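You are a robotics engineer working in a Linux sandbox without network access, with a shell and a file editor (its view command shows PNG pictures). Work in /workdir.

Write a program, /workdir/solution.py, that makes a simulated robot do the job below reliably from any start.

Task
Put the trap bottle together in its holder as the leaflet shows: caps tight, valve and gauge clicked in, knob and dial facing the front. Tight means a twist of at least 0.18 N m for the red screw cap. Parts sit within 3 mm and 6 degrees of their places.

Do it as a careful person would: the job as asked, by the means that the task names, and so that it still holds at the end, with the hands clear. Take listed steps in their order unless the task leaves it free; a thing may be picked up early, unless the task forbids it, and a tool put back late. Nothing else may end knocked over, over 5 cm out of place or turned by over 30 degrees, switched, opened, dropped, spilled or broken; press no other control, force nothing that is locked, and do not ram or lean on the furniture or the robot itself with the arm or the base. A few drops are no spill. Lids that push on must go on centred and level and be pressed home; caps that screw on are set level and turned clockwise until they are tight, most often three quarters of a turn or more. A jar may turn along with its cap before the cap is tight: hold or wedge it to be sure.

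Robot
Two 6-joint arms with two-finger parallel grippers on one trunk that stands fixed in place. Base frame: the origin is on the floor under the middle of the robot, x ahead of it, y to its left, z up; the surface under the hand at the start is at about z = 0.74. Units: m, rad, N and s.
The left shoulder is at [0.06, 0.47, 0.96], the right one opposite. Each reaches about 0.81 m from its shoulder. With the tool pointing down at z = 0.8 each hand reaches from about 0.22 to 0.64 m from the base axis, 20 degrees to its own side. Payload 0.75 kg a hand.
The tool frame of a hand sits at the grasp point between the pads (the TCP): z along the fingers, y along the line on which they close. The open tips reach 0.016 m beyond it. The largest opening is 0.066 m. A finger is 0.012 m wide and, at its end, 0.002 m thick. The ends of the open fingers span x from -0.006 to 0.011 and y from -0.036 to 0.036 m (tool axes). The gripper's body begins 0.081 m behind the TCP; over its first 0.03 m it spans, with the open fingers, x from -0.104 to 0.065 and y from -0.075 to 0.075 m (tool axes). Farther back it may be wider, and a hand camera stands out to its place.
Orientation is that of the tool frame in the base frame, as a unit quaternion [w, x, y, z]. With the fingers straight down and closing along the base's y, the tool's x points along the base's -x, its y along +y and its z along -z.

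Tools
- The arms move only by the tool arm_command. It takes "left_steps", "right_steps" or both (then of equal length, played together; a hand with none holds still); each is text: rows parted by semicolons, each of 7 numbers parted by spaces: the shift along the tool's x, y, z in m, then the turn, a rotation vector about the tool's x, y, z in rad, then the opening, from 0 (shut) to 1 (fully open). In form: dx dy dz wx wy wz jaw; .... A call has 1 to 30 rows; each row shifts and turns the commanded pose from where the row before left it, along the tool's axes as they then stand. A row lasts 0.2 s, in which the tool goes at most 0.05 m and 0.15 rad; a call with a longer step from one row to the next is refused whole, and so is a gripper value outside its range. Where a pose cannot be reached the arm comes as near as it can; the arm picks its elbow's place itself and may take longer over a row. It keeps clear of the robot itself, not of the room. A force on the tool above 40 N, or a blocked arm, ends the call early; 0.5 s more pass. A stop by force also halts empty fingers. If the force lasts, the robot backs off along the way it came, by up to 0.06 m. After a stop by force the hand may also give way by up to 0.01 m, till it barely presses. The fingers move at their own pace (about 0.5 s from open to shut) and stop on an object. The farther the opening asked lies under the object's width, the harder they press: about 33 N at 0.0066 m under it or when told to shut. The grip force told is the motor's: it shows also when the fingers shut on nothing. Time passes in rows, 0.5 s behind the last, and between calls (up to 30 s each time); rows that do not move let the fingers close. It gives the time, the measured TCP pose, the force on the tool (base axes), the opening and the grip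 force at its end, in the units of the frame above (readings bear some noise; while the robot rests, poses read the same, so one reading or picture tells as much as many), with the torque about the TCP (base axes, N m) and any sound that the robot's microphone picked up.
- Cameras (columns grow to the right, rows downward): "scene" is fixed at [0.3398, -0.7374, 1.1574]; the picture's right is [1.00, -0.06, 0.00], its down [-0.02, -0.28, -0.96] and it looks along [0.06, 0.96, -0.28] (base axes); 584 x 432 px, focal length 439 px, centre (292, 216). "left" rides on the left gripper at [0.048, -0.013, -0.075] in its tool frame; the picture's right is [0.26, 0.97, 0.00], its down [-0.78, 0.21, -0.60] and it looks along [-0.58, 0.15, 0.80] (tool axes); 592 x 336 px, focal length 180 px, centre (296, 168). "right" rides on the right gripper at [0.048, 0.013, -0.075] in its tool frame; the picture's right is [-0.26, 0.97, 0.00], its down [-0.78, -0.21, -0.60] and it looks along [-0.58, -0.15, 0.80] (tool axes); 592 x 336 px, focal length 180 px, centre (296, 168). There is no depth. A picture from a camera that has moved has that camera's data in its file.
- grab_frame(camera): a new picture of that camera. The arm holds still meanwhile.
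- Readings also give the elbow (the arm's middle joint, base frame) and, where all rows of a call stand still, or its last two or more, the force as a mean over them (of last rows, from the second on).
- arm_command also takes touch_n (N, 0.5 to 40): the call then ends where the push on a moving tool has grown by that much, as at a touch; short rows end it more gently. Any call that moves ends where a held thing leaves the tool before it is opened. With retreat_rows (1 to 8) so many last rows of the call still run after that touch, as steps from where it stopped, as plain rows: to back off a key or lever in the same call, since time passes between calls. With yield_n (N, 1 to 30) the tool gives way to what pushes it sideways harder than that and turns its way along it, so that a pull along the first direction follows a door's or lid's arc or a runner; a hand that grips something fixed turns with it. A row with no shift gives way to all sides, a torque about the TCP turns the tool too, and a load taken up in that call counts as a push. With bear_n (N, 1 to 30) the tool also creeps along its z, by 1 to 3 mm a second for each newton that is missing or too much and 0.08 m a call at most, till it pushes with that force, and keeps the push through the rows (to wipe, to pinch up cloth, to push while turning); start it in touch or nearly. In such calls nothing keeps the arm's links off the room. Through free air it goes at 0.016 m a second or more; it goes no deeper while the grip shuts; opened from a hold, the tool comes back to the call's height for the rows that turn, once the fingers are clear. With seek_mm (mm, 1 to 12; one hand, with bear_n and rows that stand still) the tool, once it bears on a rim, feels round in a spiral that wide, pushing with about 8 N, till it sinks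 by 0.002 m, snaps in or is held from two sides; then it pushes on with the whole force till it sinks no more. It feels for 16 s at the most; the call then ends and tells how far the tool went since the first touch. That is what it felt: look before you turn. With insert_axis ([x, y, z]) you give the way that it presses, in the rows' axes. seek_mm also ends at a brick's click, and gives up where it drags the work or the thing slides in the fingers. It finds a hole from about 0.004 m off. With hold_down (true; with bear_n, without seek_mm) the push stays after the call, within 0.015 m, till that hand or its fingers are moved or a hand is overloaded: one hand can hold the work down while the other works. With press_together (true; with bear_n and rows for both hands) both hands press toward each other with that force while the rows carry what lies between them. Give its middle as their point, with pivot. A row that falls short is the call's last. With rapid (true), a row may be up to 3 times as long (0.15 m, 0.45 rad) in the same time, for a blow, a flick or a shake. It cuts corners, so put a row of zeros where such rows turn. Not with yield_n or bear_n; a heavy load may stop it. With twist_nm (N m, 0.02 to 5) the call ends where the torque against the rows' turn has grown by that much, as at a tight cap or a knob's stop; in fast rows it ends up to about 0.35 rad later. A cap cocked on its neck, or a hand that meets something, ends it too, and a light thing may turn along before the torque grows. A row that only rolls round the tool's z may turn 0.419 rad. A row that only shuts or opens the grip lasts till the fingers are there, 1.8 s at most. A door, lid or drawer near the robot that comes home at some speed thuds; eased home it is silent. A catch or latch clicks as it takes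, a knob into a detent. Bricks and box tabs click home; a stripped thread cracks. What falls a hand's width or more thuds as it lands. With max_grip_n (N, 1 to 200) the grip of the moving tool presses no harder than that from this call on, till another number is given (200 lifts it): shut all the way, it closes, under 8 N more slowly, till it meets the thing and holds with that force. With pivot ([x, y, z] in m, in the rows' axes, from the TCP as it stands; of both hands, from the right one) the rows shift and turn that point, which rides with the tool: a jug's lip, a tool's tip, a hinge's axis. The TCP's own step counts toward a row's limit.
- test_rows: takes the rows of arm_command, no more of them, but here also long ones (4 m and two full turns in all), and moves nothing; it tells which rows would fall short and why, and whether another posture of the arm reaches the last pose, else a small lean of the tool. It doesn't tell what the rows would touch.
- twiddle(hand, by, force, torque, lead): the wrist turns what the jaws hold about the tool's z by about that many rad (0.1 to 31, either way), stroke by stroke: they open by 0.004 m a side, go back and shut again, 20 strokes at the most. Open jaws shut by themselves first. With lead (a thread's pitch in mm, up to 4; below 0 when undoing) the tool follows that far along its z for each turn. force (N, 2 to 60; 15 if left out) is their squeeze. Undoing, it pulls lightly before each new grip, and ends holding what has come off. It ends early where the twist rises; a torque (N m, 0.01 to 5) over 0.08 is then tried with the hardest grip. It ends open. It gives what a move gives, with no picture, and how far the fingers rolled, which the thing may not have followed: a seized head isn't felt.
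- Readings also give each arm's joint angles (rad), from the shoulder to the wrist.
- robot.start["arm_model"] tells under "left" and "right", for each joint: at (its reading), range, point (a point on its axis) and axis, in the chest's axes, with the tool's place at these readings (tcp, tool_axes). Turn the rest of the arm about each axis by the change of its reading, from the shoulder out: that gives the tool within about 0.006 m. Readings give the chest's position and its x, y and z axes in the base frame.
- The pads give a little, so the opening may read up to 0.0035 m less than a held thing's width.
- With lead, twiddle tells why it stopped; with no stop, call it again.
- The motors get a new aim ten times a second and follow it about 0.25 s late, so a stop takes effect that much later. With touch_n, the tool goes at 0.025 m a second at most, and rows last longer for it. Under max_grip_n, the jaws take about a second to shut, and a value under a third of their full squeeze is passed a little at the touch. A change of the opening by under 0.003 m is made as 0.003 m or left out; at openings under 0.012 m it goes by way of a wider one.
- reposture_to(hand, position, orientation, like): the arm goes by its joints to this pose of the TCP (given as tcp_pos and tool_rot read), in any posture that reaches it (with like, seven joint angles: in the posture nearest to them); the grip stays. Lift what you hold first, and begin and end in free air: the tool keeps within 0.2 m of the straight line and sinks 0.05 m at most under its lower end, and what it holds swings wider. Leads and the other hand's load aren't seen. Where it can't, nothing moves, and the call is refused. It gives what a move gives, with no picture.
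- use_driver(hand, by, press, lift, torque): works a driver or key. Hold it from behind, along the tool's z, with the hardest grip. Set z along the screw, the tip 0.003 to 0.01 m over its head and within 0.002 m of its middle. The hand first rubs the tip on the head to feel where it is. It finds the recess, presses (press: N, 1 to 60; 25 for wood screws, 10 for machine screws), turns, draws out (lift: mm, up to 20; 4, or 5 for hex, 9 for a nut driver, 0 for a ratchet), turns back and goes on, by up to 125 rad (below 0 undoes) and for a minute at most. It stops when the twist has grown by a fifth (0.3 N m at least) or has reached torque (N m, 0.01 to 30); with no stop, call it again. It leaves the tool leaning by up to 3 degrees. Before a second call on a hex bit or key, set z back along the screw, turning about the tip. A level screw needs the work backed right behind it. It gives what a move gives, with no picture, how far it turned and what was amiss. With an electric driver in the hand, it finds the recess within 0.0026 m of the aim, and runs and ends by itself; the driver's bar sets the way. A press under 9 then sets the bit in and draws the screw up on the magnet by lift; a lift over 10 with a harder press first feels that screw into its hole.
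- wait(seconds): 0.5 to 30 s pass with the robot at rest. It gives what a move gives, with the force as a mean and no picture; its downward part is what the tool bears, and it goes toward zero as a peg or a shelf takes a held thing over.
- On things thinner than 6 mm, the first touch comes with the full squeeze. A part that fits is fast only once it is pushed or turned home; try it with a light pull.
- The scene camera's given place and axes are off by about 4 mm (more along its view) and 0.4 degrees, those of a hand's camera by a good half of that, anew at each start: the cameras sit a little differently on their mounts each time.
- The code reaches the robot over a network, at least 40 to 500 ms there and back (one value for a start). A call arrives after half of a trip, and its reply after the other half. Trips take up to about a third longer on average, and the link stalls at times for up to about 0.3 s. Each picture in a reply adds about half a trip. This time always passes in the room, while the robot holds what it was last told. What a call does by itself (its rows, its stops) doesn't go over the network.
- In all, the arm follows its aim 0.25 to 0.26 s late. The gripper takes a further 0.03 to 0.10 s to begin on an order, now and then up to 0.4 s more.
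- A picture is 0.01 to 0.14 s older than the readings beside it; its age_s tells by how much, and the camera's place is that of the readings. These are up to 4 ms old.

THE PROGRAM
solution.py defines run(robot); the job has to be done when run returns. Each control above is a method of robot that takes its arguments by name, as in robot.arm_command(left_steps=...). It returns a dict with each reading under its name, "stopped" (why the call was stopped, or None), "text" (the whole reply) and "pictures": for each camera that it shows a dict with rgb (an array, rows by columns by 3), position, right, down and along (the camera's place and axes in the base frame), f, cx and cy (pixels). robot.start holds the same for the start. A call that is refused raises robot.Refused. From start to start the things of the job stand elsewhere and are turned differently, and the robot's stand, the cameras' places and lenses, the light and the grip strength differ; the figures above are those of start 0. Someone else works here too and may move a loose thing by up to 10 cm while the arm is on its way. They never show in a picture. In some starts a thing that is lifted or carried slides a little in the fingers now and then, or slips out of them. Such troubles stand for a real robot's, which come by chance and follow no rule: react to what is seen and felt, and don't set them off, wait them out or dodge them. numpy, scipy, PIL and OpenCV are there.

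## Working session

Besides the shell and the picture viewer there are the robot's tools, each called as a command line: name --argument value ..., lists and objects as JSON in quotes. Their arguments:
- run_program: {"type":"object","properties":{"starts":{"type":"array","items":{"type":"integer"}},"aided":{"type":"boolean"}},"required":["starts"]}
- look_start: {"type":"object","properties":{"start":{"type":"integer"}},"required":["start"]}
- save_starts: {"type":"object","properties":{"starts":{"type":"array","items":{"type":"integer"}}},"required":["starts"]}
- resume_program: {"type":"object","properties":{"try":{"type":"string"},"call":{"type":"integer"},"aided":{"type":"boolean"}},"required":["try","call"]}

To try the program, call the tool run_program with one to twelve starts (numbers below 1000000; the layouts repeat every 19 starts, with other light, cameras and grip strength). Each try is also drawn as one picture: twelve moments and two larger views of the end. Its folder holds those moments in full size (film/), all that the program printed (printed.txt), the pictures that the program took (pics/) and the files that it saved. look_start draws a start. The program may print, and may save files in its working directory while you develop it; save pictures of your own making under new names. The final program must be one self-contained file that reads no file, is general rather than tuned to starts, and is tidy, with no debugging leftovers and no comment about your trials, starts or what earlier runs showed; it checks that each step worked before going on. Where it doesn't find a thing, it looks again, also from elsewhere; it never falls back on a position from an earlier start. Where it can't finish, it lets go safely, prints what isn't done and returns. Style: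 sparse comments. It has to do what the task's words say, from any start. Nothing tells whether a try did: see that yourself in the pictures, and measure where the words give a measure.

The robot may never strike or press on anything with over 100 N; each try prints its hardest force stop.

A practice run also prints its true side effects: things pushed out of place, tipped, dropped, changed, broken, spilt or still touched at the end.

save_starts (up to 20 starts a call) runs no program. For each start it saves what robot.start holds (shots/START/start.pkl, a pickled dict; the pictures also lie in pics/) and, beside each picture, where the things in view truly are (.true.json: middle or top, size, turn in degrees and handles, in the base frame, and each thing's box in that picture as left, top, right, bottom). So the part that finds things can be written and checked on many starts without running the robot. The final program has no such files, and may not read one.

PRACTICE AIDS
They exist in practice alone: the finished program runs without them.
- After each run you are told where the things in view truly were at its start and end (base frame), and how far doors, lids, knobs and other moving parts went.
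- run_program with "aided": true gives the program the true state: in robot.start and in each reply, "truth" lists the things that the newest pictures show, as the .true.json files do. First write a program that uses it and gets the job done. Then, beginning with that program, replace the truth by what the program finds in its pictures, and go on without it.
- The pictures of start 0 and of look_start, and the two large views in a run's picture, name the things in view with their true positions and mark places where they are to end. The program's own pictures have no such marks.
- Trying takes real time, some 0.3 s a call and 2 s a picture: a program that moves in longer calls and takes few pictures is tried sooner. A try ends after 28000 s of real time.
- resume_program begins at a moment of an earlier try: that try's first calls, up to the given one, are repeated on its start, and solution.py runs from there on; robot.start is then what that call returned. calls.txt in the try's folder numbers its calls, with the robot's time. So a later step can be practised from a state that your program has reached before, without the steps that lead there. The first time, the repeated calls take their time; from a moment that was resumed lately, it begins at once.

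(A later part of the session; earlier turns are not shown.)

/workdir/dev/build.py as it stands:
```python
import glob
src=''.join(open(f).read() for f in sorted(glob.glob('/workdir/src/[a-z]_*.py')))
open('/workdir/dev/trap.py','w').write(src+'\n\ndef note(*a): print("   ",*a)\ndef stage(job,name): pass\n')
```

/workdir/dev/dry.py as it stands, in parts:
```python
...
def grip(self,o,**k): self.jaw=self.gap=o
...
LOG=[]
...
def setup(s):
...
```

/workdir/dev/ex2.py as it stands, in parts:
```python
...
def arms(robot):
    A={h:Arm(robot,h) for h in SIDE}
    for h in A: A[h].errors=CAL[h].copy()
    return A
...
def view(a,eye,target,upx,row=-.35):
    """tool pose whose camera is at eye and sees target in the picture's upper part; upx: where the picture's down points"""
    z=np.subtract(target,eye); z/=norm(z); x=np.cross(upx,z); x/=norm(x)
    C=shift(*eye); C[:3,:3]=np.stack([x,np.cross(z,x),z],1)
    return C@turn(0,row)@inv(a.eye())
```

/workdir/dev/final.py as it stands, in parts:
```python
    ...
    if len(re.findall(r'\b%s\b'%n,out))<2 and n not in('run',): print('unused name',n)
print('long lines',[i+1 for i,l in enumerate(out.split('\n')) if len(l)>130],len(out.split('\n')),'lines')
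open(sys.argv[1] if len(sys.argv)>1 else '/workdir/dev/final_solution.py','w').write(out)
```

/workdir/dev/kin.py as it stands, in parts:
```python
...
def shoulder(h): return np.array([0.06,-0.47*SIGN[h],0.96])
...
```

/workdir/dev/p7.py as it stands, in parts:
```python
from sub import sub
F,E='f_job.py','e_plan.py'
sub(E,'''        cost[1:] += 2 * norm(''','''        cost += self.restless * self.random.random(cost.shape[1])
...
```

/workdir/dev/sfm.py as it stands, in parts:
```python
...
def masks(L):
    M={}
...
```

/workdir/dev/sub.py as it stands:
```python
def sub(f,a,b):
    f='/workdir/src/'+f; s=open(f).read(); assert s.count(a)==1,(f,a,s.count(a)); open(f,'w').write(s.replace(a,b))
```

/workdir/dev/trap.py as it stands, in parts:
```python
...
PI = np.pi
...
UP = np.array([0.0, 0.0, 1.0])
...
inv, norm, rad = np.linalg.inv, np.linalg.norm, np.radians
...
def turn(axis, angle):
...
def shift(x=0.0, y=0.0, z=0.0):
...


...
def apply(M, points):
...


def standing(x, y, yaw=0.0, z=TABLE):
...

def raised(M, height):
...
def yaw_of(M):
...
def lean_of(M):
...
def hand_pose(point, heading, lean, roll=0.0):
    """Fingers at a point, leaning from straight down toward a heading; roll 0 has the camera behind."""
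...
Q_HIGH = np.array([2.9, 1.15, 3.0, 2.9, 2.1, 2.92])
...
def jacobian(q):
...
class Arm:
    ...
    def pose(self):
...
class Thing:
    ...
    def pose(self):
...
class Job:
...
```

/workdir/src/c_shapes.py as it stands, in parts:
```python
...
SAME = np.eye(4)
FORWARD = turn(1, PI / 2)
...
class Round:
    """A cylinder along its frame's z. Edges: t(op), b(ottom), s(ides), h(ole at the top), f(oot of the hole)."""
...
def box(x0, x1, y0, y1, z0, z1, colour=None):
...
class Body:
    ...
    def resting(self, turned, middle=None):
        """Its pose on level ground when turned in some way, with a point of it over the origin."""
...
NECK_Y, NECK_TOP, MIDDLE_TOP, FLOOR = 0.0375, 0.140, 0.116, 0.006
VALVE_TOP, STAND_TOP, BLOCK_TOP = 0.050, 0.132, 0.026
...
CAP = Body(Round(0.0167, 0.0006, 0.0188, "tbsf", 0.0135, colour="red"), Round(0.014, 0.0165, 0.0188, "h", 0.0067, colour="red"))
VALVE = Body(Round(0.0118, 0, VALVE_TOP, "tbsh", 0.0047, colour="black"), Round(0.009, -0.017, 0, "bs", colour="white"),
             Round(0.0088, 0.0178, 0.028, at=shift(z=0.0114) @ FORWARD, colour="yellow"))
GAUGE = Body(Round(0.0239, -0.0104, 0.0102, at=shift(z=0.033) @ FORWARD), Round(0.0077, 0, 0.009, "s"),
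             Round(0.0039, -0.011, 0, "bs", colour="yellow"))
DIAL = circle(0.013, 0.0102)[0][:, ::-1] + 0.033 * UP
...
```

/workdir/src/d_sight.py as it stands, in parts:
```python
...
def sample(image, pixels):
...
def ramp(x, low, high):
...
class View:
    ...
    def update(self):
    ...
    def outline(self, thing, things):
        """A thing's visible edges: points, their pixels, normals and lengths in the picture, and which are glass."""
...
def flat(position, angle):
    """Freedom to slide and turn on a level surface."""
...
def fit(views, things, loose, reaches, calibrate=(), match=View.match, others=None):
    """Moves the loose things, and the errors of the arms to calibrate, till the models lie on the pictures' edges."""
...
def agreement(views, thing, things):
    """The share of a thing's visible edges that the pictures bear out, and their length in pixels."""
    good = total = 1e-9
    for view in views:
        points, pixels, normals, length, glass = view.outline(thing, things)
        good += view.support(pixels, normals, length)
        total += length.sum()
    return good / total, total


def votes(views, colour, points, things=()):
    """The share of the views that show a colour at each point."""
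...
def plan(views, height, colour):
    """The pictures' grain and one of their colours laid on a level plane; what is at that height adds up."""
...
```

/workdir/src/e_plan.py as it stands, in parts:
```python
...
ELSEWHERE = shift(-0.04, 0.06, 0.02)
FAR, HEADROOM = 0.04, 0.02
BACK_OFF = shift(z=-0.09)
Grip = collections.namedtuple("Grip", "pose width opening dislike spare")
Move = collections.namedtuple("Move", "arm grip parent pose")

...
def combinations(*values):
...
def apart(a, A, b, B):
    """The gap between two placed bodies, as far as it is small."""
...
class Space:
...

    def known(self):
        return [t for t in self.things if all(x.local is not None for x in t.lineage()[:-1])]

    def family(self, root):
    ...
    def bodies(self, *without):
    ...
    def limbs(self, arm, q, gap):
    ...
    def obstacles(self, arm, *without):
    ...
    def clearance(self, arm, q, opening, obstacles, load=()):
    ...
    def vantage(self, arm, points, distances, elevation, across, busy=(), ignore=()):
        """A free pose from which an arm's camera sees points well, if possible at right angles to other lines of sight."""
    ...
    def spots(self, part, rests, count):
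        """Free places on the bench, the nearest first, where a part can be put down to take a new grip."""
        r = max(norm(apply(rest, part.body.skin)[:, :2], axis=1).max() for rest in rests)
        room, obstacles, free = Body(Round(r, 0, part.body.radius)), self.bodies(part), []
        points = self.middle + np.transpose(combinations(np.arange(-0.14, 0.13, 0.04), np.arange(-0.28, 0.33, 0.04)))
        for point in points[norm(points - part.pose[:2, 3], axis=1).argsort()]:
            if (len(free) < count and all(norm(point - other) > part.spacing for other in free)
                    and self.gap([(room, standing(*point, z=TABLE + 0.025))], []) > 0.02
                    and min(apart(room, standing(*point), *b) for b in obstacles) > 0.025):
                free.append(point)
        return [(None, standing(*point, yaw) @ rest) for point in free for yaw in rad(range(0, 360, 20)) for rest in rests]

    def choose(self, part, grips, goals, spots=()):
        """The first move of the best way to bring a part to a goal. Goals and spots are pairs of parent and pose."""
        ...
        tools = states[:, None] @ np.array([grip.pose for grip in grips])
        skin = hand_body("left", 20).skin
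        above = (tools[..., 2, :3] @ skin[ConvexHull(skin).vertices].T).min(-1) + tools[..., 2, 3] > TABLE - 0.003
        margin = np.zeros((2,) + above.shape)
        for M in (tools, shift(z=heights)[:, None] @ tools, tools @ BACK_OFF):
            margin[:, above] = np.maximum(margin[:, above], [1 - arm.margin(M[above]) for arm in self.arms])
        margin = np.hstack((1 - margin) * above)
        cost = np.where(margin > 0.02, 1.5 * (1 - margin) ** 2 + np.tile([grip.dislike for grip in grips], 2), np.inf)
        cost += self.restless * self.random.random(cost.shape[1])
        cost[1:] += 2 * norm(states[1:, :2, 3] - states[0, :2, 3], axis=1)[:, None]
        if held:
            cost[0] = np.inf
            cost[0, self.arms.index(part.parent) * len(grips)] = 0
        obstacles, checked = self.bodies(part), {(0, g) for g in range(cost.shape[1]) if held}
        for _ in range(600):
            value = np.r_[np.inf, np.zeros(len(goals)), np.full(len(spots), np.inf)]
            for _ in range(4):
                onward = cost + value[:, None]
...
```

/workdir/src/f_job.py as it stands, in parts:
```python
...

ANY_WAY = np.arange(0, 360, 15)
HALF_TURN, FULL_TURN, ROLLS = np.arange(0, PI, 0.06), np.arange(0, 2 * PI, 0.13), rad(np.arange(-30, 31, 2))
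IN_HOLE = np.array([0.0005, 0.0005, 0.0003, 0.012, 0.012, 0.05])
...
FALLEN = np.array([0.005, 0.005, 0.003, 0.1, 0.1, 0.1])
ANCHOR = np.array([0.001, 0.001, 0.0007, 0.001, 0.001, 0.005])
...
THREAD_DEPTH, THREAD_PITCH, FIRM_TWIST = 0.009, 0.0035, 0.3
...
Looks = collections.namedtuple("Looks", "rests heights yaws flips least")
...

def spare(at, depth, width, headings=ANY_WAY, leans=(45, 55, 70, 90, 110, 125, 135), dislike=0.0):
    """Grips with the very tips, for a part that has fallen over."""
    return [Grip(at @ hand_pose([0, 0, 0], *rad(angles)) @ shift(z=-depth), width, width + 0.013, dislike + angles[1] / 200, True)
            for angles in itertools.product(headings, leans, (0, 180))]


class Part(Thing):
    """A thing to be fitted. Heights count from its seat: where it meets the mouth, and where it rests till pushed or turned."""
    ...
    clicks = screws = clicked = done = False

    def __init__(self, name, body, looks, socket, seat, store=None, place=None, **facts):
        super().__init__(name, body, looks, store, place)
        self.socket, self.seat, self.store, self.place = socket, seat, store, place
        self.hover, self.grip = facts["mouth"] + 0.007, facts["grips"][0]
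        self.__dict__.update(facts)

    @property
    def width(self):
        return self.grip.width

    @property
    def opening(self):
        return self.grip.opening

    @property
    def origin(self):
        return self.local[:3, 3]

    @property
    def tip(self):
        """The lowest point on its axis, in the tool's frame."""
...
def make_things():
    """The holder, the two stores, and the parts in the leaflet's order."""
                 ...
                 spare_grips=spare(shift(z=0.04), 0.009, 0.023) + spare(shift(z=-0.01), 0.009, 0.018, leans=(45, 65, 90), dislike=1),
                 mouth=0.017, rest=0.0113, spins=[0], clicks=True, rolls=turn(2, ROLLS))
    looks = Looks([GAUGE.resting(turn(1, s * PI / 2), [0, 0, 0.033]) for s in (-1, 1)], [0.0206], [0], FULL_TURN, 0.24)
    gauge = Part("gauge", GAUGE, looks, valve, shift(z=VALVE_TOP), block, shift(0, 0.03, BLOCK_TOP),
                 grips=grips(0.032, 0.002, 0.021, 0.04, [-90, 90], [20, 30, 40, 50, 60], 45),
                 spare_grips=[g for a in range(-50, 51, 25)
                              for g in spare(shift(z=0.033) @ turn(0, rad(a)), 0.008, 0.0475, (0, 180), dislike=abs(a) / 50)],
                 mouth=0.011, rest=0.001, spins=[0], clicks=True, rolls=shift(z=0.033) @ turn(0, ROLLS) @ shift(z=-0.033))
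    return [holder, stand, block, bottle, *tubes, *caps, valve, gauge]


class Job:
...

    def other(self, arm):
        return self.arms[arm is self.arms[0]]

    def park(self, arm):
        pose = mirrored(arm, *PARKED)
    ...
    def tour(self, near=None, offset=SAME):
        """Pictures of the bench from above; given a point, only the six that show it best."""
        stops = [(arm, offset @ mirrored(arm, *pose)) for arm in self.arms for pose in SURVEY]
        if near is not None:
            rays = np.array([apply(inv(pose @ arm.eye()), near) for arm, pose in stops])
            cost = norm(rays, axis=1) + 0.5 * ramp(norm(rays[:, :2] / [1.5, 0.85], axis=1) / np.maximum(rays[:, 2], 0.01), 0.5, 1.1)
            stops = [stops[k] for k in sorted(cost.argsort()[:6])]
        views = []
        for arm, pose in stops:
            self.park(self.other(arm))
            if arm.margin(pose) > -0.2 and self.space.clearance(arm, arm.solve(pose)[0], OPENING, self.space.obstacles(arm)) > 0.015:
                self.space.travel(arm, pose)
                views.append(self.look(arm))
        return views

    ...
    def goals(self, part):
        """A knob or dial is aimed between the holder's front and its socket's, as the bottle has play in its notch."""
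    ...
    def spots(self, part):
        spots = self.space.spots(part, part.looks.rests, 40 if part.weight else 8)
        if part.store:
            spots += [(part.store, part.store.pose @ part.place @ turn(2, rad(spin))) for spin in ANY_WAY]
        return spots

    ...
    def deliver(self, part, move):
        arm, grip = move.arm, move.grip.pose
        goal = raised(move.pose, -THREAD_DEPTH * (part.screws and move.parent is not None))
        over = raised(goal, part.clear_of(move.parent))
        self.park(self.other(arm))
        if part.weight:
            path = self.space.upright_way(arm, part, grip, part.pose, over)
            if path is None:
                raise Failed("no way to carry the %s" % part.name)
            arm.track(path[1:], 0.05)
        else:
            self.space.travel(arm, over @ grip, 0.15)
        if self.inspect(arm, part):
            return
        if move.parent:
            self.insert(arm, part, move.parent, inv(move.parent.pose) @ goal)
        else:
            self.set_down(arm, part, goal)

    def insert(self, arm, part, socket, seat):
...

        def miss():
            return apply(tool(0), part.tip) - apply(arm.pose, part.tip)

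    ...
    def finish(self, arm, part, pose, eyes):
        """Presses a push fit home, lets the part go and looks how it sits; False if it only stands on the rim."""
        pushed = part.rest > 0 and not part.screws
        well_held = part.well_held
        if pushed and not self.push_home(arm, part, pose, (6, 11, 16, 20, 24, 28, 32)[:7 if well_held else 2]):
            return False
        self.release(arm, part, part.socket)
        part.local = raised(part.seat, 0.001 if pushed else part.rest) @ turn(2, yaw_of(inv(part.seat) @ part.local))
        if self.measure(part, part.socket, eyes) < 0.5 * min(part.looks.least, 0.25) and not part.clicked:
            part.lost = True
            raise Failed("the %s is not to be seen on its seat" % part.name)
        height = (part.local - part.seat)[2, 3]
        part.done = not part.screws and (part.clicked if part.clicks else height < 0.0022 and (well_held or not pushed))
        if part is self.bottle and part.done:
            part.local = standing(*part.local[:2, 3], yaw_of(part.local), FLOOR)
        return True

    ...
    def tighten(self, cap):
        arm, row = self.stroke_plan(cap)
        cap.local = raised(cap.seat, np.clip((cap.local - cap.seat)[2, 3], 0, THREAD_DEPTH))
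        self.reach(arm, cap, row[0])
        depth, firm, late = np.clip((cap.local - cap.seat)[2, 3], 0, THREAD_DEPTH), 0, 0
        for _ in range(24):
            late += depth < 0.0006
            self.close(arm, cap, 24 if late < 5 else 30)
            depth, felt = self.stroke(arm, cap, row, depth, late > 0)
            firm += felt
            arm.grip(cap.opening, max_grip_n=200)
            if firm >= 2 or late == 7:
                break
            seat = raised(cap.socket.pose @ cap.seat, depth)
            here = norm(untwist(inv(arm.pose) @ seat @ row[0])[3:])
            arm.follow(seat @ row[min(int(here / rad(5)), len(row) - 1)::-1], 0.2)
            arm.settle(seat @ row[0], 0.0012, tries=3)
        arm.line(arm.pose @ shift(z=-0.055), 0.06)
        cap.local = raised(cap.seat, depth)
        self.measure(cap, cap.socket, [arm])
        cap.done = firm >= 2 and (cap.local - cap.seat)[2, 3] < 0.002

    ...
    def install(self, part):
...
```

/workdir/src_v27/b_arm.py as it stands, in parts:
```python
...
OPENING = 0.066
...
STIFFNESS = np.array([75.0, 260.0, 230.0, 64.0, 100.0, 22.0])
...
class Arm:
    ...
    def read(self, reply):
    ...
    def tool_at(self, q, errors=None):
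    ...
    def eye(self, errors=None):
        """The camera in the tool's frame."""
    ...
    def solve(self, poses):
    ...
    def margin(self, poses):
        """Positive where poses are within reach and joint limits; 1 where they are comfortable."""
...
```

```bash
cd /workdir/dev; python - <<'E'
from sub import sub
sub('e_plan.py','''        cost += self.restless * self.random.random(cost.shape[1])
''','''        if part.weight:
            stretch = np.hstack([norm(tools[..., :2, 3] - arm.shoulder[:2, 3], axis=-1) for arm in self.arms])
            cost += 60 * np.maximum(stretch - LOADED_REACH, 0)
        cost += self.restless * self.random.random(cost.shape[1])
''')
sub('e_plan.py','FAR, HEADROOM = 0.04, 0.02','FAR, HEADROOM, LOADED_REACH = 0.04, 0.02, 0.66')
E
python build.py
cat > t31.py <<'E'
from dry import *
_take=Job.take
def take(self,move,part):
    LOG.append('{%s r%.3f at %s}'%(move.arm.hand[0],norm(part.pose[:2,3]-move.arm.shoulder[:2,3]),(part.pose[:2,3]*1e3).round())); return _take(self,move,part)
Job.take=take
for s in range(19):
    job=setup(s); LOG.clear(); t=time.time()
    try: job.install(job.bottle)
    except Exception as e: LOG.append('FAILED '+str(e))
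    print(s,'%.0fs'%(time.time()-t),' '.join(LOG),flush=True)
E
python t31.py
```

```text
0 2s r12:bench0>l41:holde0 {r r0.523 at [ 478. -154.]} r12:bench0>l41:holde0 l41:holde0 {l r0.706 at [ 462. -110.]} l41:holde0
1 2s r12:bench0>l41:holde0 {r r0.551 at [ 477. -109.]} r12:bench0>l41:holde0 l41:holde0 {l r0.706 at [ 462. -110.]} l41:holde0
2 1s r48:holde0 {r r0.597 at [ 597. -209.]} r48:holde0
3 2s r12:bench0>r41:holde0 {r r0.516 at [ 491. -187.]} r12:bench0>r41:holde0 r41:holde0 {r r0.508 at [ 462. -160.]} r41:holde0
4 2s r41:bench0>l41:holde0 {r r0.691 at [575. -10.]} r41:bench0>l41:holde0 l41:holde0 {l r0.659 at [512. -10.]} l41:holde0
5 2s r12:bench0>r41:holde0 {r r0.496 at [ 484. -214.]} r12:bench0>r41:holde0 r41:holde0 {r r0.508 at [ 462. -160.]} r41:holde0
6 2s r12:bench0>r41:holde0 {r r0.468 at [ 440. -196.]} r12:bench0>r41:holde0 r41:holde0 {r r0.540 at [ 502. -160.]} r41:holde0
7 2s r12:bench0>r41:holde0 {r r0.493 at [ 444. -160.]} r12:bench0>r41:holde0 r41:holde0 {r r0.508 at [ 462. -160.]} r41:holde0
8 1s r41:holde0 {r r0.521 at [ 481. -164.]} r41:holde0
9 1s l41:holde0 {l r0.694 at [535. -36.]} l41:holde0
10 1s r12:holde0 {r r0.473 at [ 448. -199.]} r12:holde0
11 1s r41:holde0 {r r0.509 at [ 486. -193.]} r41:holde0
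12 1s r41:holde0 {r r0.494 at [ 475. -201.]} r41:holde0
13 2s r41:holde0 {r r0.575 at [ 551. -172.]} r41:holde0
14 1s r41:holde0 {r r0.575 at [ 523. -130.]} r41:holde0
15 2s r12:bench0>r41:holde0 {r r0.524 at [ 488. -167.]} r12:bench0>r41:holde0 r41:holde0 {r r0.540 at [ 502. -160.]} r41:holde0
16 2s r12:bench0>r41:holde0 {r r0.559 at [ 520. -153.]} r12:bench0>r41:holde0 r41:holde0 {r r0.540 at [ 502. -160.]} r41:holde0
17 2s r12:bench0>r41:holde0 {r r0.492 at [ 467. -194.]} r12:bench0>r41:holde0 r41:holde0 {r r0.508 at [ 462. -160.]} r41:holde0
18 1s r41:holde0 {r r0.560 at [ 527. -161.]} r41:holde0
```

```bash
cd /workdir/dev; cat > t32.py <<'E'
from dry import *
for s in (0,1,9):
    job=setup(s)
    print(s,[(t.name,(t.pose[:2,3]*1e3).round().tolist(),round(np.degrees(yaw_of(t.pose)))) for t in job.space.things if t.parent is None])
    P=np.unique([(M[:2,3]*1e3).round() for _,M in job.spots(job.bottle)],axis=0)
    print('   ',[(p.tolist(),round(norm(p-[60,470])),round(norm(p-[60,-470]))) for p in P])
E
python t32.py
```

```text
0 [('holder', [482.0, 90.0], 180), ('stand', [579.0, 203.0], 175), ('block', [309.0, -61.0], 173), ('bottle', [478.0, -154.0], 51), ('left cap', [393.0, 218.0], -139), ('right cap', [328.0, 199.0], -139)]
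    [([342.0, 370.0], 299, 886), ([342.0, 410.0], 288, 924), ([382.0, 370.0], 337, 900), ([382.0, 410.0], 328, 937), ([422.0, 370.0], 376, 915), ([422.0, 410.0], 367, 952), ([462.0, -110.0], 706, 540), ([462.0, 370.0], 414, 931), ([462.0, 410.0], 406, 967), ([502.0, -110.0], 729, 570), ([502.0, 370.0], 453, 949), ([502.0, 410.0], 446, 985), ([542.0, -110.0], 754, 602), ([542.0, 410.0], 486, 1003)]
1 [('holder', [482.0, 90.0], 180), ('stand', [518.0, 281.0], -148), ('block', [314.0, -17.0], -176), ('bottle', [477.0, -109.0], 47), ('left cap', [395.0, 331.0], 126), ('right cap', [407.0, 212.0], 22)]
    [([462.0, -110.0], 706, 540), ([502.0, -110.0], 729, 570), ([542.0, -110.0], 754, 602)]
9 [('holder', [482.0, 40.0], 180), ('stand', [505.0, 307.0], 167), ('block', [336.0, -30.0], -152), ('bottle', [535.0, -36.0], -154), ('left cap', [371.0, 206.0], 93), ('right cap', [397.0, 112.0], 92)]
    [([342.0, 360.0], 303, 877), ([422.0, -200.0], 762, 452), ([462.0, -160.0], 747, 508), ([502.0, -160.0], 770, 540), ([542.0, -160.0], 793, 573)]
```

```bash
cd /workdir/dev; python - <<'E'
from sub import sub
sub('e_plan.py','''        r = max(norm(apply(rest, part.body.skin)[:, :2], axis=1).max() for rest in rests)
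''','''        r = max(np.percentile(norm(apply(rest, part.body.skin)[:, :2], axis=1), 90) for rest in rests)
''')
sub('e_plan.py','''        return [(None, standing(*point, yaw) @ rest) for point in free for yaw in rad(range(0, 360, 20)) for rest in rests]
''','''        poses = [standing(*point, yaw) @ rest for point in free for yaw in rad(range(0, 360, 20)) for rest in rests]
        return [(None, M) for M in poses if all(apart(part.body, M, *b) > 0.02 for b in obstacles)]
''')
E
python build.py; python t32.py; python t31.py
```

```text
0 [('holder', [482.0, 90.0], 180), ('stand', [579.0, 203.0], 175), ('block', [309.0, -61.0], 173), ('bottle', [478.0, -154.0], 51), ('left cap', [393.0, 218.0], -139), ('right cap', [328.0, 199.0], -139)]
    [([342.0, 330.0], 315, 848), ([342.0, 370.0], 299, 886), ([342.0, 410.0], 288, 924), ([382.0, 330.0], 351, 862), ([382.0, 370.0], 337, 900), ([382.0, 410.0], 328, 937), ([422.0, -150.0], 718, 483), ([422.0, 330.0], 388, 878), ([422.0, 370.0], 376, 915), ([422.0, 410.0], 367, 952), ([462.0, -150.0], 739, 514), ([462.0, -110.0], 706, 540), ([462.0, 330.0], 426, 895), ([462.0, 370.0], 414, 931), ([462.0, 410.0], 406, 967), ([502.0, -150.0], 761, 546), ([502.0, -110.0], 729, 570), ([502.0, 370.0], 453, 949), ([502.0, 410.0], 446, 985), ([542.0, -150.0], 785, 579), ([542.0, -110.0], 754, 602), ([542.0, 370.0], 492, 968), ([542.0, 410.0], 486, 1003), ([582.0, -150.0], 810, 612), ([582.0, -110.0], 780, 634), ([582.0, -70.0], 751, 658), ([582.0, 370.0], 531, 989), ([582.0, 410.0], 525, 1023)]
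1 [('holder', [482.0, 90.0], 180), ('stand', [518.0, 281.0], -148), ('block', [314.0, -17.0], -176), ('bottle', [477.0, -109.0], 47), ('left cap', [395.0, 331.0], 126), ('right cap', [407.0, 212.0], 22)]
    [([422.0, -150.0], 718, 483), ([462.0, -150.0], 739, 514), ([462.0, -110.0], 706, 540), ([502.0, -150.0], 761, 546), ([502.0, -110.0], 729, 570), ([542.0, -150.0], 785, 579), ([542.0, -110.0], 754, 602), ([582.0, -150.0], 810, 612), ([582.0, -110.0], 780, 634), ([582.0, -70.0], 751, 658)]
9 [('holder', [482.0, 40.0], 180), ('stand', [505.0, 307.0], 167), ('block', [336.0, -30.0], -152), ('bottle', [535.0, -36.0], -154), ('left cap', [371.0, 206.0], 93), ('right cap', [397.0, 112.0], 92)]
    [([342.0, -200.0], 727, 390), ([342.0, 320.0], 319, 839), ([342.0, 360.0], 303, 877), ([382.0, -200.0], 743, 420), ([382.0, 360.0], 340, 890), ([422.0, -200.0], 762, 452), ([462.0, -200.0], 781, 484), ([462.0, -160.0], 747, 508), ([502.0, -200.0], 803, 518), ([502.0, -160.0], 770, 540), ([542.0, -200.0], 825, 552), ([542.0, -160.0], 793, 573), ([582.0, -200.0], 849, 588), ([582.0, -160.0], 818, 607), ([582.0, -120.0], 788, 628)]
0 2s r12:bench0>l41:holde0 {r r0.523 at [ 478. -154.]} r12:bench0>l41:holde0 l41:holde0 {l r0.706 at [ 462. -110.]} l41:holde0
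1 2s r12:bench0>l41:holde0 {r r0.551 at [ 477. -109.]} r12:bench0>l41:holde0 l41:holde0 {l r0.706 at [ 462. -110.]} l41:holde0
2 1s r48:holde0 {r r0.597 at [ 597. -209.]} r48:holde0
3 3s r12:bench0>r41:holde0 {r r0.516 at [ 491. -187.]} r12:bench0>r41:holde0 r41:holde0 {r r0.518 at [ 502. -200.]} r41:holde0
4 2s r41:bench0>l41:holde0 {r r0.691 at [575. -10.]} r41:bench0>l41:holde0 l41:holde0 {l r0.663 at [472. -50.]} l41:holde0
5 3s r12:bench0>r41:holde0 {r r0.496 at [ 484. -214.]} r12:bench0>r41:holde0 r41:holde0 {r r0.518 at [ 502. -200.]} r41:holde0
6 2s r12:bench0>r41:holde0 {r r0.468 at [ 440. -196.]} r12:bench0>r41:holde0 r41:holde0 {r r0.452 at [ 422. -200.]} r41:holde0
7 2s r12:bench0>r41:holde0 {r r0.493 at [ 444. -160.]} r12:bench0>r41:holde0 r41:holde0 {r r0.508 at [ 462. -160.]} r41:holde0
8 1s r41:holde0 {r r0.521 at [ 481. -164.]} r41:holde0
9 1s l41:holde0 {l r0.694 at [535. -36.]} l41:holde0
10 1s r12:holde0 {r r0.473 at [ 448. -199.]} r12:holde0
11 1s r41:holde0 {r r0.509 at [ 486. -193.]} r41:holde0
12 1s r41:holde0 {r r0.494 at [ 475. -201.]} r41:holde0
13 2s r41:holde0 {r r0.575 at [ 551. -172.]} r41:holde0
14 1s r41:holde0 {r r0.575 at [ 523. -130.]} r41:holde0
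15 3s r12:bench0>r41:holde0 {r r0.524 at [ 488. -167.]} r12:bench0>r41:holde0 r41:holde0 {r r0.508 at [ 462. -160.]} r41:holde0
16 2s r12:bench0>r41:holde0 {r r0.559 at [ 520. -153.]} r12:bench0>r41:holde0 r41:holde0 {r r0.518 at [ 502. -200.]} r41:holde0
17 3s r12:bench0>r41:holde0 {r r0.492 at [ 467. -194.]} r12:bench0>r41:holde0 r41:holde0 {r r0.484 at [ 462. -200.]} r41:holde0
18 1s r41:holde0 {r r0.560 at [ 527. -161.]} r41:holde0
```

```bash
cd /workdir/dev; python - <<'E'
from sub import sub
sub('e_plan.py','axis=1), 90) for rest in rests)','axis=1), 75) for rest in rests)')
sub('e_plan.py','np.arange(-0.14, 0.13, 0.04), np.arange(-0.28, 0.33, 0.04)','np.arange(-0.14, 0.13, 0.03), np.arange(-0.26, 0.33, 0.03)')
sub('e_plan.py','for b in obstacles) > 0.025):','for b in obstacles) > 0.02):')
sub('f_job.py','40 if part.weight else 8','50 if part.weight else 8')
E
python build.py; python t31.py; python - <<'E'
from harness import *
for p in make_things()[3:]:
    print(p.name,[np.round(np.percentile(norm(apply(rest,p.body.skin)[:,:2],axis=1),[75,100])*1e3) for rest in p.looks.rests])
E
```

```text
0 3s r12:bench0>l33:holde0 {r r0.523 at [ 478. -154.]} r12:bench0>l33:holde0 l33:holde0 {l r0.664 at [432. -80.]} l33:holde0
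1 3s r12:bench0>l33:holde0 {r r0.551 at [ 477. -109.]} r12:bench0>l33:holde0 l33:holde0 {l r0.664 at [432. -80.]} l33:holde0
2 1s r48:holde0 {r r0.597 at [ 597. -209.]} r48:holde0
3 4s r12:bench0>r41:holde0 {r r0.516 at [ 491. -187.]} r12:bench0>r41:holde0 r41:holde0 {r r0.515 at [ 492. -190.]} r41:holde0
4 3s r41:bench0>l33:holde0 {r r0.691 at [575. -10.]} r41:bench0>l41:holde0 l33:holde0 {l r0.617 at [482.  20.]} l33:holde0
5 4s r12:bench0>r41:holde0 {r r0.496 at [ 484. -214.]} r12:bench0>r41:holde0 r41:holde0 {r r0.499 at [ 492. -220.]} r41:holde0
6 4s r12:bench0>r41:holde0 {r r0.468 at [ 440. -196.]} r12:bench0>r41:holde0 r41:holde0 {r r0.466 at [ 432. -190.]} r41:holde0
7 3s r12:bench0>l24:holde0 {r r0.493 at [ 444. -160.]} r12:bench0>l24:holde0 l24:holde0 {l r0.557 at [342. -10.]} l24:holde0
8 1s r41:holde0 {r r0.521 at [ 481. -164.]} r41:holde0
9 1s l41:holde0 {l r0.694 at [535. -36.]} l41:holde0
10 1s r12:holde0 {r r0.473 at [ 448. -199.]} r12:holde0
11 1s r41:holde0 {r r0.509 at [ 486. -193.]} r41:holde0
12 1s r41:holde0 {r r0.494 at [ 475. -201.]} r41:holde0
13 2s r41:holde0 {r r0.575 at [ 551. -172.]} r41:holde0
14 1s r41:holde0 {r r0.575 at [ 523. -130.]} r41:holde0
15 3s r12:bench0>l24:holde0 {r r0.524 at [ 488. -167.]} r12:bench0>l24:holde0 l24:holde0 {l r0.557 at [342. -10.]} l24:holde0
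16 3s r12:bench0>r41:holde0 {r r0.559 at [ 520. -153.]} r12:bench0>r41:holde0 r41:holde0 {r r0.532 at [ 492. -160.]} r41:holde0
17 3s r12:bench0>r41:holde0 {r r0.492 at [ 467. -194.]} r12:bench0>r41:holde0 r41:holde0 {r r0.490 at [ 462. -190.]} r41:holde0
18 1s r41:holde0 {r r0.560 at [ 527. -161.]} r41:holde0
bottle [array([56., 84.])]
long tube [array([71., 79.])]
short tube [array([32., 36.]), array([32., 36.])]
left cap [array([17., 17.]), array([17., 17.]), array([16., 19.])]
right cap [array([17., 17.]), array([17., 17.]), array([16., 19.])]
valve [array([29., 39.]), array([29., 39.])]
gauge [array([33., 44.]), array([33., 44.])]
```

```bash
cd /workdir/dev; python final.py; awk 'length>120{print FILENAME":"FNR": "length": "$0}' ../src/*.py | grep -v "note(" | sed 's#../src/##'
```

```text
unused in agreement {'glass', 'points'}
unused in match_blue {'things'}
unused in places {'score'}
unused in edges {'eye'}
long lines [966, 974, 1090, 1185, 1223, 1228] 1713 lines
b_arm.py:159: 121:         self.sag = self.sag + jacobian(self.q).T @ np.r_[UP, np.cross(point - self.pose[:3, 3], UP)] * weight / STIFFNESS
c_shapes.py:179: 127: STAND = Body(box(-0.0348, 0.0348, -0.055, 0.055, 0, 0.0066), box(-0.0178, 0.0178, -0.0548, 0.0548, 0.1222, STAND_TOP - 0.0003),
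c_shapes.py:182: 128: CAP = Body(Round(0.0167, 0.0006, 0.0188, "tbsf", 0.0135, colour="red"), Round(0.014, 0.0165, 0.0188, "h", 0.0067, colour="red"))
d_sight.py:88: 127:         hands = [(hand_body(a.hand, round(gap * 1000) + 1, a is self.arm), a.tool_at(q)) for a, (q, gap) in self.hands.items()]
d_sight.py:175: 122:                     g = np.c_[normals, -(normals * p[:, :2]).sum(1) / p[:, 2]] * view.f / p[:, 2:] @ view.camera[:3, :3].T
d_sight.py:235: 123:     share = sample(view.masks["blue"], pixels + shifts[:, None]).mean(1) * np.exp(-(shifts ** 2).sum(1) / (3 * reach) ** 2)
d_sight.py:252: 125:         seen = cv2.resize(cv2.erode(seen.reshape(coarse.shape[:2]).astype(np.float32), None), points.shape[1::-1])[..., None]
d_sight.py:268: 122:     layers = [(plan(views, h, family[0].body.shapes[0].colour), edges[np.abs(edges[:, 2] - h) < 0.0035]) for h in heights]
e_plan.py:62: 123:         return self.bodies(arm, *without) + [limb for a in self.arms if a is not arm for limb in self.limbs(a, a.q, a.gap)]
e_plan.py:87: 122:         routes += [[shift(*self.random.uniform([-0.1, -0.08, 0.0], [0.04, 0.08, 0.16]) * size) @ M for M in (start, goal)]
e_plan.py:107: 129:         for lift, bulge, yaw in itertools.product((0, 0.04, 0.1), (0, 0.06, -0.06), (turned, turned - 2 * PI * np.sign(turned))):
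e_plan.py:114: 132:             if (reach.min() > 0.008 and (path > Q_LOW).all() and (path < Q_HIGH).all() and np.abs(np.diff(path, axis=0)).max() < 0.5
e_plan.py:120: 123:         """A free pose from which an arm's camera sees points well, if possible at right angles to other lines of sight."""
e_plan.py:122: 145:         d, heading, lean, roll = combinations(distances, rad(range(0, 360, 15)), rad([5, 20, 35, 50, 65]), rad([-90, -45, 0, 45, 90, 150, -150]))
e_plan.py:197: 129:                         gap = min(self.clearance(arm, arm.solve(states[s] @ grip.pose @ shift(z=-z))[0], grip.opening, obstacles)
e_plan.py:206: 137:                                getattr(targets[b][0], "name", None), "tilt %.0f" % np.degrees(lean_of(states[b]))) for a, g, b in moves])
f_job.py:32: 133:     return [Grip(hand_pose([0, 0, height], rad(heading), rad(lean)) @ shift(z=-depth), width, opening, abs(lean - liked) / 50, False)
f_job.py:38: 130:     return [Grip(at @ hand_pose([0, 0, 0], *rad(angles)) @ shift(z=-depth), width, width + 0.013, dislike + angles[1] / 200, True)
f_job.py:43: 128:     """A thing to be fitted. Heights count from its seat: where it meets the mouth, and where it rests till pushed or turned."""
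f_job.py:90: 121:         s, across, swing = combinations(np.arange(-0.009, 0.028, 0.0015), [-0.003, 0, 0.003], rad(np.arange(-30, 31, 2)))
f_job.py:115: 123:         tubes.append(Part(name, body, looks, bottle, shift(0, y * NECK_Y, NECK_TOP), stand, shift(0, y * 0.026, STAND_TOP),
f_job.py:118: 128:                           + [g for z in np.arange(0.022, length, 0.04) for g in spare(shift(z=-z), 0.0105, 0.0075, dislike=1)]))
f_job.py:122: 128:                          spare_grips=spare(shift(z=0.0095), 0.009, 0.0326, leans=(10, 45, 55, 70, 90, 110, 125, 135, 145, 165)),
f_job.py:127: 133:                  spare_grips=spare(shift(z=0.04), 0.009, 0.023) + spare(shift(z=-0.01), 0.009, 0.018, leans=(45, 65, 90), dislike=1),
f_job.py:133: 126:                               for g in spare(shift(z=0.033) @ turn(0, rad(a)), 0.008, 0.0475, (0, 180), dislike=abs(a) / 50)],
f_job.py:134: 122:                  mouth=0.011, rest=0.001, spins=[0], clicks=True, rolls=shift(z=0.033) @ turn(0, ROLLS) @ shift(z=-0.033))
f_job.py:165: 132:             cost = norm(rays, axis=1) + 0.5 * ramp(norm(rays[:, :2] / [1.5, 0.85], axis=1) / np.maximum(rays[:, 2], 0.01), 0.5, 1.1)
f_job.py:170: 133:             if arm.margin(pose) > -0.2 and self.space.clearance(arm, arm.solve(pose)[0], OPENING, self.space.obstacles(arm)) > 0.015:
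f_job.py:180: 124:             pose = self.space.vantage(arm, points, [0.15, 0.19, 0.24, 0.3], rad(60), [v.eye for v in views], ignore=[thing])
f_job.py:245: 124:                 fit(near, family, {thing: flat(0.005, 0.1) if rest is SAME else FALLEN}, [3, 1.5, 0], others=known + family)
f_job.py:248: 126:                     dial_up = votes(near, "bright", apply(thing.pose, DIAL * [np.sign(thing.pose[2, 0]), 1, 1])).mean() > 0.55
f_job.py:261: 123:         """Finds a thing that is not where it was: first round that place, then all over the bench, then from elsewhere."""
f_job.py:305: 128:         score = hunt(views, part, known, part.slid() if held else part.askew(), part.play if held else 2 * ON_SEAT)  # dev value
f_job.py:307: 122:         loose.update({root: ANCHOR, self.bottle: flat(0.001, 0.03)} if root is self.holder else {root: flat(0.003, 0.04)})
f_job.py:312: 145:              "change", untwist(inv(before) @ after) * 1e3, "off", untwist(inv(part.seat if socket is part.socket else part.place) @ after) * 1e3)
f_job.py:336: 129:         pose = self.space.vantage(watcher, points, [0.13, 0.16, 0.2, 0.25, 0.31], rad(30), [(poses[0] @ arm.eye())[:3, 3]], busy)
f_job.py:372: 127:         return self.space.choose(part, [], self.spots(part)) or self.space.choose(part, [], self.space.spots(part, as_held, 8))
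f_job.py:521: 128:         if part.parent is not part.socket or lean_of(part.local) > rad(8) or (part.local - part.seat)[2, 3] > part.rest + 0.005:
f_job.py:523: 122:         return len(part.spins) > 1 or abs(yaw_of(inv(self.goals(part)[0][1]) @ part.pose)) < rad(15 if part.clicks else 5)
```

```bash
cd /workdir; cp -r src src_v33; cd dev; python - <<'E'
from sub import sub
sub('b_arm.py','''        self.sag = self.sag + jacobian(self.q).T @ np.r_[UP, np.cross(point - self.pose[:3, 3], UP)] * weight / STIFFNESS''',
'''        torques = jacobian(self.q).T @ np.r_[UP, np.cross(point - self.pose[:3, 3], UP)] * weight
        self.sag = self.sag + torques / STIFFNESS''')
sub('c_shapes.py','0, 0.0066), box(-0.0178,','0, 0.0066),\n             box(-0.0178,')
sub('c_shapes.py','colour="red"), Round(0.014,','colour="red"),\n           Round(0.014,')
sub('d_sight.py','a is self.arm), a.tool_at(q)) for a,','a is self.arm), a.tool_at(q))\n                 for a,')
sub('d_sight.py','''                    g = np.c_[normals, -(normals * p[:, :2]).sum(1) / p[:, 2]] * view.f / p[:, 2:] @ view.camera[:3, :3].T
''','''                    g = np.c_[normals, -(normals * p[:, :2]).sum(1) / p[:, 2]] * view.f / p[:, 2:]
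                    g = g @ view.camera[:3, :3].T
''')
sub('d_sight.py','''    share = sample(view.masks["blue"], pixels + shifts[:, None]).mean(1) * np.exp(-(shifts ** 2).sum(1) / (3 * reach) ** 2)
''','''    nearness = np.exp(-(shifts ** 2).sum(1) / (3 * reach) ** 2)
    share = sample(view.masks["blue"], pixels + shifts[:, None]).mean(1) * nearness
''')
sub('d_sight.py','''        seen = cv2.resize(cv2.erode(seen.reshape(coarse.shape[:2]).astype(np.float32), None), points.shape[1::-1])[..., None]
''','''        seen = cv2.erode(seen.reshape(coarse.shape[:2]).astype(np.float32), None)
        seen = cv2.resize(seen, points.shape[1::-1])[..., None]
''')
sub('d_sight.py','''    layers = [(plan(views, h, family[0].body.shapes[0].colour), edges''','''    colour = family[0].body.shapes[0].colour
    layers = [(plan(views, h, colour), edges''')
sub('d_sight.py','        points, pixels, normals, length, glass = view.outline(thing, things)\n        good +=','        _, pixels, normals, length, _ = view.outline(thing, things)\n        good +=')
sub('e_plan.py','''        return self.bodies(arm, *without) + [limb for a in self.arms if a is not arm for limb in self.limbs(a, a.q, a.gap)]
''','''        other = self.other(arm)
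        return self.bodies(arm, *without) + self.limbs(other, other.q, other.gap)
''')
sub('e_plan.py','''    def known(self):''','''    def other(self, arm):
        return self.arms[arm is self.arms[0]]

    def known(self):''')
sub('f_job.py','''    def other(self, arm):
        return self.arms[arm is self.arms[0]]

''','')
s=open('../src/f_job.py').read().replace('self.other(arm)','self.space.other(arm)'); open('../src/f_job.py','w').write(s)
sub('e_plan.py','''        routes += [[shift(*self.random.uniform([-0.1, -0.08, 0.0], [0.04, 0.08, 0.16]) * size) @ M for M in (start, goal)]
                   for size in np.linspace(0.3, 1.5, 120)]
''','''        routes += [[shift(*self.random.uniform(*DETOURS) * size) @ M for M in (start, goal)]
                   for size in np.linspace(0.3, 1.5, 120)]
''')
sub('e_plan.py','BACK_OFF = shift(z=-0.09)\n','BACK_OFF = shift(z=-0.09)\nDETOURS = (-0.1, -0.08, 0.0), (0.04, 0.08, 0.16)\n')
sub('e_plan.py','''        for lift, bulge, yaw in itertools.product((0, 0.04, 0.1), (0, 0.06, -0.06), (turned, turned - 2 * PI * np.sign(turned))):
''','''        either_way = turned, turned - 2 * PI * np.sign(turned)
        for lift, bulge, yaw in itertools.product((0, 0.04, 0.1), (0, 0.06, -0.06), either_way):
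''')
sub('e_plan.py','''(path < Q_HIGH).all() and np.abs(np.diff(path, axis=0)).max() < 0.5
''','''(path < Q_HIGH).all()
                    and np.abs(np.diff(path, axis=0)).max() < 0.5
''')
sub('e_plan.py','''"""A free pose from which an arm's camera sees points well, if possible at right angles to other lines of sight."""''','''"""A free pose from which an arm's camera sees points well, if possible across other lines of sight."""''')
sub('e_plan.py','rad([5, 20, 35, 50, 65]), rad([-90,','rad([5, 20, 35, 50, 65]),\n                                              rad([-90,')
sub('e_plan.py','''                        gap = min(self.clearance(arm, arm.solve(states[s] @ grip.pose @ shift(z=-z))[0], grip.opening, obstacles)
                                  for z in (0, 0.03, 0.09))
''','''                        approach = arm.solve(states[s] @ grip.pose @ shift(z=[0, -0.03, -0.09]))[0]
                        gap = min(self.clearance(arm, q, grip.opening, obstacles) for q in approach)
''')
sub('f_job.py','''    return [Grip(hand_pose([0, 0, height], rad(heading), rad(lean)) @ shift(z=-depth), width, opening, abs(lean - liked) / 50, False)
            for heading in headings for lean in leans]''','''    return [Grip(hand_pose([0, 0, height], rad(heading), rad(lean)) @ shift(z=-depth), width, opening,
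                 abs(lean - liked) / 50, False) for heading in headings for lean in leans]''')
sub('f_job.py','''width + 0.013, dislike + angles[1] / 200, True)
            for angles in''','''width + 0.013,
                 dislike + angles[1] / 200, True) for angles in''')
sub('f_job.py','''"""A thing to be fitted. Heights count from its seat: where it meets the mouth, and where it rests till pushed or turned."""''','''"""A thing to be fitted. Over its seat, it meets the socket at `mouth` and stays at `rest` till pushed or turned."""''')
sub('f_job.py','''        s, across, swing = combinations(np.arange(-0.009, 0.028, 0.0015), [-0.003, 0, 0.003], rad(np.arange(-30, 31, 2)))''','''        s, across, swing = combinations(np.arange(-0.009, 0.028, 0.0015), [-0.003, 0, 0.003], ROLLS)''')
a=open('../src/f_job.py').read(); i=a.index('        tubes.append(Part('); j=a.index('    return [holder, stand, block')
a=a[:i]+'''        by_stem = [g for z in np.arange(0.022, length, 0.04) for g in spare(shift(z=-z), 0.0105, 0.0075, dislike=1)]
        tubes.append(Part(name, body, looks, bottle, shift(0, y * NECK_Y, NECK_TOP),
                          stand, shift(0, y * 0.026, STAND_TOP),
                          grips=grips(0.026, 0, 0.0105, 0.03, ANY_WAY, [25, 35, 45], 35),
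                          spare_grips=spare(shift(z=0.022), 0.0095, 0.0105) + by_stem, mouth=length, rest=0.0045))
        looks = Looks([SAME, CAP.resting(turn(0, PI)), CAP.resting(FORWARD)], [0.018], HALF_TURN[::4], [0, PI], 0.3)
        caps.append(Part(side + " cap", CAP, looks, bottle, raised(tubes[-1].seat, -0.012),
                         grips=grips(0.0135, 0.007, 0.0326, 0.048, ANY_WAY, [20, 30, 38], 30),
                         spare_grips=spare(shift(z=0.0095), 0.009, 0.0326, leans=(10, *SPARE_LEANS, 145, 165)),
                         mouth=0.036, hover=0.059, rest=THREAD_DEPTH, screws=True, guide=tubes[-1]))
    looks = Looks([VALVE.resting(FORWARD @ turn(2, rad(roll))) for roll in (83, -83)], [0.012], FULL_TURN, [0], 0.27)
    by_stem = spare(shift(z=-0.01), 0.009, 0.018, leans=(45, 65, 90), dislike=1)
    valve = Part("valve", VALVE, looks, bottle, shift(z=MIDDLE_TOP), block, shift(0, -0.035, BLOCK_TOP),
                 grips=grips(0.041, 0.004, 0.023, 0.038, ANY_WAY, [25, 35, 45], 35),
                 spare_grips=spare(shift(z=0.04), 0.009, 0.023) + by_stem,
                 mouth=0.017, rest=0.0113, spins=[0], clicks=True, rolls=turn(2, ROLLS))
    looks = Looks([GAUGE.resting(turn(1, s * PI / 2), [0, 0, 0.033]) for s in (-1, 1)], [0.0206], [0], FULL_TURN, 0.24)
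    dial = shift(z=0.033)
    gauge = Part("gauge", GAUGE, looks, valve, shift(z=VALVE_TOP), block, shift(0, 0.03, BLOCK_TOP),
                 grips=grips(0.032, 0.002, 0.021, 0.04, [-90, 90], [20, 30, 40, 50, 60], 45),
                 spare_grips=[g for a in range(-50, 51, 25)
                              for g in spare(dial @ turn(0, rad(a)), 0.008, 0.0475, (0, 180), dislike=abs(a) / 50)],
                 mouth=0.011, rest=0.001, spins=[0], clicks=True, rolls=dial @ turn(0, ROLLS) @ inv(dial))
'''+a[j:]
open('../src/f_job.py','w').write(a)
sub('f_job.py','headings=ANY_WAY, leans=(45, 55, 70, 90, 110, 125, 135), dislike','headings=ANY_WAY, leans=SPARE_LEANS, dislike')
sub('f_job.py','ANY_WAY = np.arange(0, 360, 15)\n','ANY_WAY, SPARE_LEANS = np.arange(0, 360, 15), (45, 55, 70, 90, 110, 125, 135)\n')
sub('f_job.py','''            cost = norm(rays, axis=1) + 0.5 * ramp(norm(rays[:, :2] / [1.5, 0.85], axis=1) / np.maximum(rays[:, 2], 0.01), 0.5, 1.1)
''','''            off_centre = norm(rays[:, :2] / [1.5, 0.85], axis=1) / np.maximum(rays[:, 2], 0.01)
            cost = norm(rays, axis=1) + 0.5 * ramp(off_centre, 0.5, 1.1)
''')
sub('f_job.py','''            if arm.margin(pose) > -0.2 and self.space.clearance(arm, arm.solve(pose)[0], OPENING, self.space.obstacles(arm)) > 0.015:
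''','''            gap = self.space.clearance(arm, arm.solve(pose)[0], OPENING, self.space.obstacles(arm))
            if arm.margin(pose) > -0.2 and gap > 0.015:
''')
sub('f_job.py','''            pose = self.space.vantage(arm, points, [0.15, 0.19, 0.24, 0.3], rad(60), [v.eye for v in views], ignore=[thing])
''','''            across = [view.eye for view in views]
            pose = self.space.vantage(arm, points, [0.15, 0.19, 0.24, 0.3], rad(60), across, ignore=[thing])
''')
sub('f_job.py','''                fit(near, family, {thing: flat(0.005, 0.1) if rest is SAME else FALLEN}, [3, 1.5, 0], others=known + family)
''','''                freedom = flat(0.005, 0.1) if rest is SAME else FALLEN
                fit(near, family, {thing: freedom}, [3, 1.5, 0], others=known + family)
''')
sub('f_job.py','''                    dial_up = votes(near, "bright", apply(thing.pose, DIAL * [np.sign(thing.pose[2, 0]), 1, 1])).mean() > 0.55
                    score *= 1 if dial_up == (thing.pose[2, 0] > 0) else 0.5
''','''                    upper_face = apply(thing.pose, DIAL * [np.sign(thing.pose[2, 0]), 1, 1])
                    dial_up = votes(near, "bright", upper_face).mean() > 0.55
                    score *= 1 if dial_up == (thing.pose[2, 0] > 0) else 0.5
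''')
sub('f_job.py','first round that place, then all over the bench, then from elsewhere."""','round that place, all over the bench, then from elsewhere."""')
sub('f_job.py','''        loose.update({root: ANCHOR, self.bottle: flat(0.001, 0.03)} if root is self.holder else {root: flat(0.003, 0.04)})
''','''        loose[root] = flat(0.003, 0.04)
        if root is self.holder:
            loose[root], loose[self.bottle] = ANCHOR, flat(0.001, 0.03)
''')
sub('f_job.py','''        pose = self.space.vantage(watcher, points, [0.13, 0.16, 0.2, 0.25, 0.31], rad(30), [(poses[0] @ arm.eye())[:3, 3]], busy)
''','''        across = [(poses[0] @ arm.eye())[:3, 3]]
        pose = self.space.vantage(watcher, points, [0.13, 0.16, 0.2, 0.25, 0.31], rad(30), across, busy)
''')
sub('f_job.py','''        return self.space.choose(part, [], self.spots(part)) or self.space.choose(part, [], self.space.spots(part, as_held, 8))
''','''        return (self.space.choose(part, [], self.spots(part))
                or self.space.choose(part, [], self.space.spots(part, as_held, 8)))
''')
sub('f_job.py','''        if part.parent is not part.socket or lean_of(part.local) > rad(8) or (part.local - part.seat)[2, 3] > part.rest + 0.005:
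            return False
        return len(part.spins) > 1 or abs(yaw_of(inv(self.goals(part)[0][1]) @ part.pose)) < rad(15 if part.clicks else 5)
''','''        if part.parent is not part.socket or lean_of(part.local) > rad(8) or part.height > part.rest + 0.005:
            return False
        turned = abs(yaw_of(inv(self.goals(part)[0][1]) @ part.pose))
        return len(part.spins) > 1 or turned < rad(15 if part.clicks else 5)
''')
sub('f_job.py','''    @property
    def lowest(self):''','''    @property
    def height(self):
        """How far it stands over its seat."""
        return (self.local - self.seat)[2, 3]

    @property
    def lowest(self):''')
sub('f_job.py','''        height = (part.local - part.seat)[2, 3]
        part.done = not part.screws and (part.clicked if part.clicks else height < 0.0022 and (well_held or not pushed))
''','''        home = part.clicked if part.clicks else part.height < 0.0022 and (well_held or not pushed)
        part.done = home and not part.screws
''')
s=open('../src/f_job.py').read(); print(s.count('(cap.local - cap.seat)[2, 3]')); s=s.replace('(cap.local - cap.seat)[2, 3]','cap.height'); open('../src/f_job.py','w').write(s)
sub('f_job.py','''        def miss():''','''        def miss():''')
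E
sed -i 's/len(l)>130/len(l)>120/' final.py; python build.py; python final.py; python dry.py 0 1 7 2>&1 | cut -c1-700
```

```text
3
unused in match_blue {'things'}
unused in places {'score'}
unused in edges {'eye'}
long lines [] 1744 lines

== 0 [bottl 3s] r12:bench0>l33:holde0 l33:holde0 [long  1s] l35:bottl0 [short 1s] l35:bottl0 [left  1s] l30:bottl0 strokes left 90 [right 2s] l30:bottl0 strokes left 90 [valve 1s] l35:bottl0 [gauge 1s] l40:valve0 
== 1 [bottl 3s] r12:bench0>l33:holde0 l33:holde0 [long  1s] l35:bottl0 [short 1s] l35:bottl0 [left  2s] l30:bottl0 strokes left 90 [right 3s] l30:bottl0 strokes left 90 [valve 1s] l35:bottl0 [gauge 1s] l60:valve0 
== 7 [bottl 3s] r12:bench0>l24:holde0 l24:holde0 [long  1s] l35:bottl0 [short 1s] l35:bottl0 [left  2s] l30:bottl0 strokes left 90 [right 2s] l30:bottl0 strokes right 90 [valve 1s] l35:bottl0 [gauge 1s] r50:valve0 
```

```bash
cd /workdir; cp solution.py dev/stub_full.py; cat dev/stub_full.py; python dev/final.py /workdir/solution.py; python -m pyflakes solution.py 2>&1 | head; cp solution.py dev/final_v34.py; grep -n "note(\|stage(\|# dev" solution.py
```

```text
import sys; sys.path.insert(0,'/workdir/dev')
from harness import *
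def run(robot): full(robot)
unused in match_blue {'things'}
unused in places {'score'}
unused in edges {'eye'}
long lines [] 1744 lines
python3.13: No module named pyflakes
```

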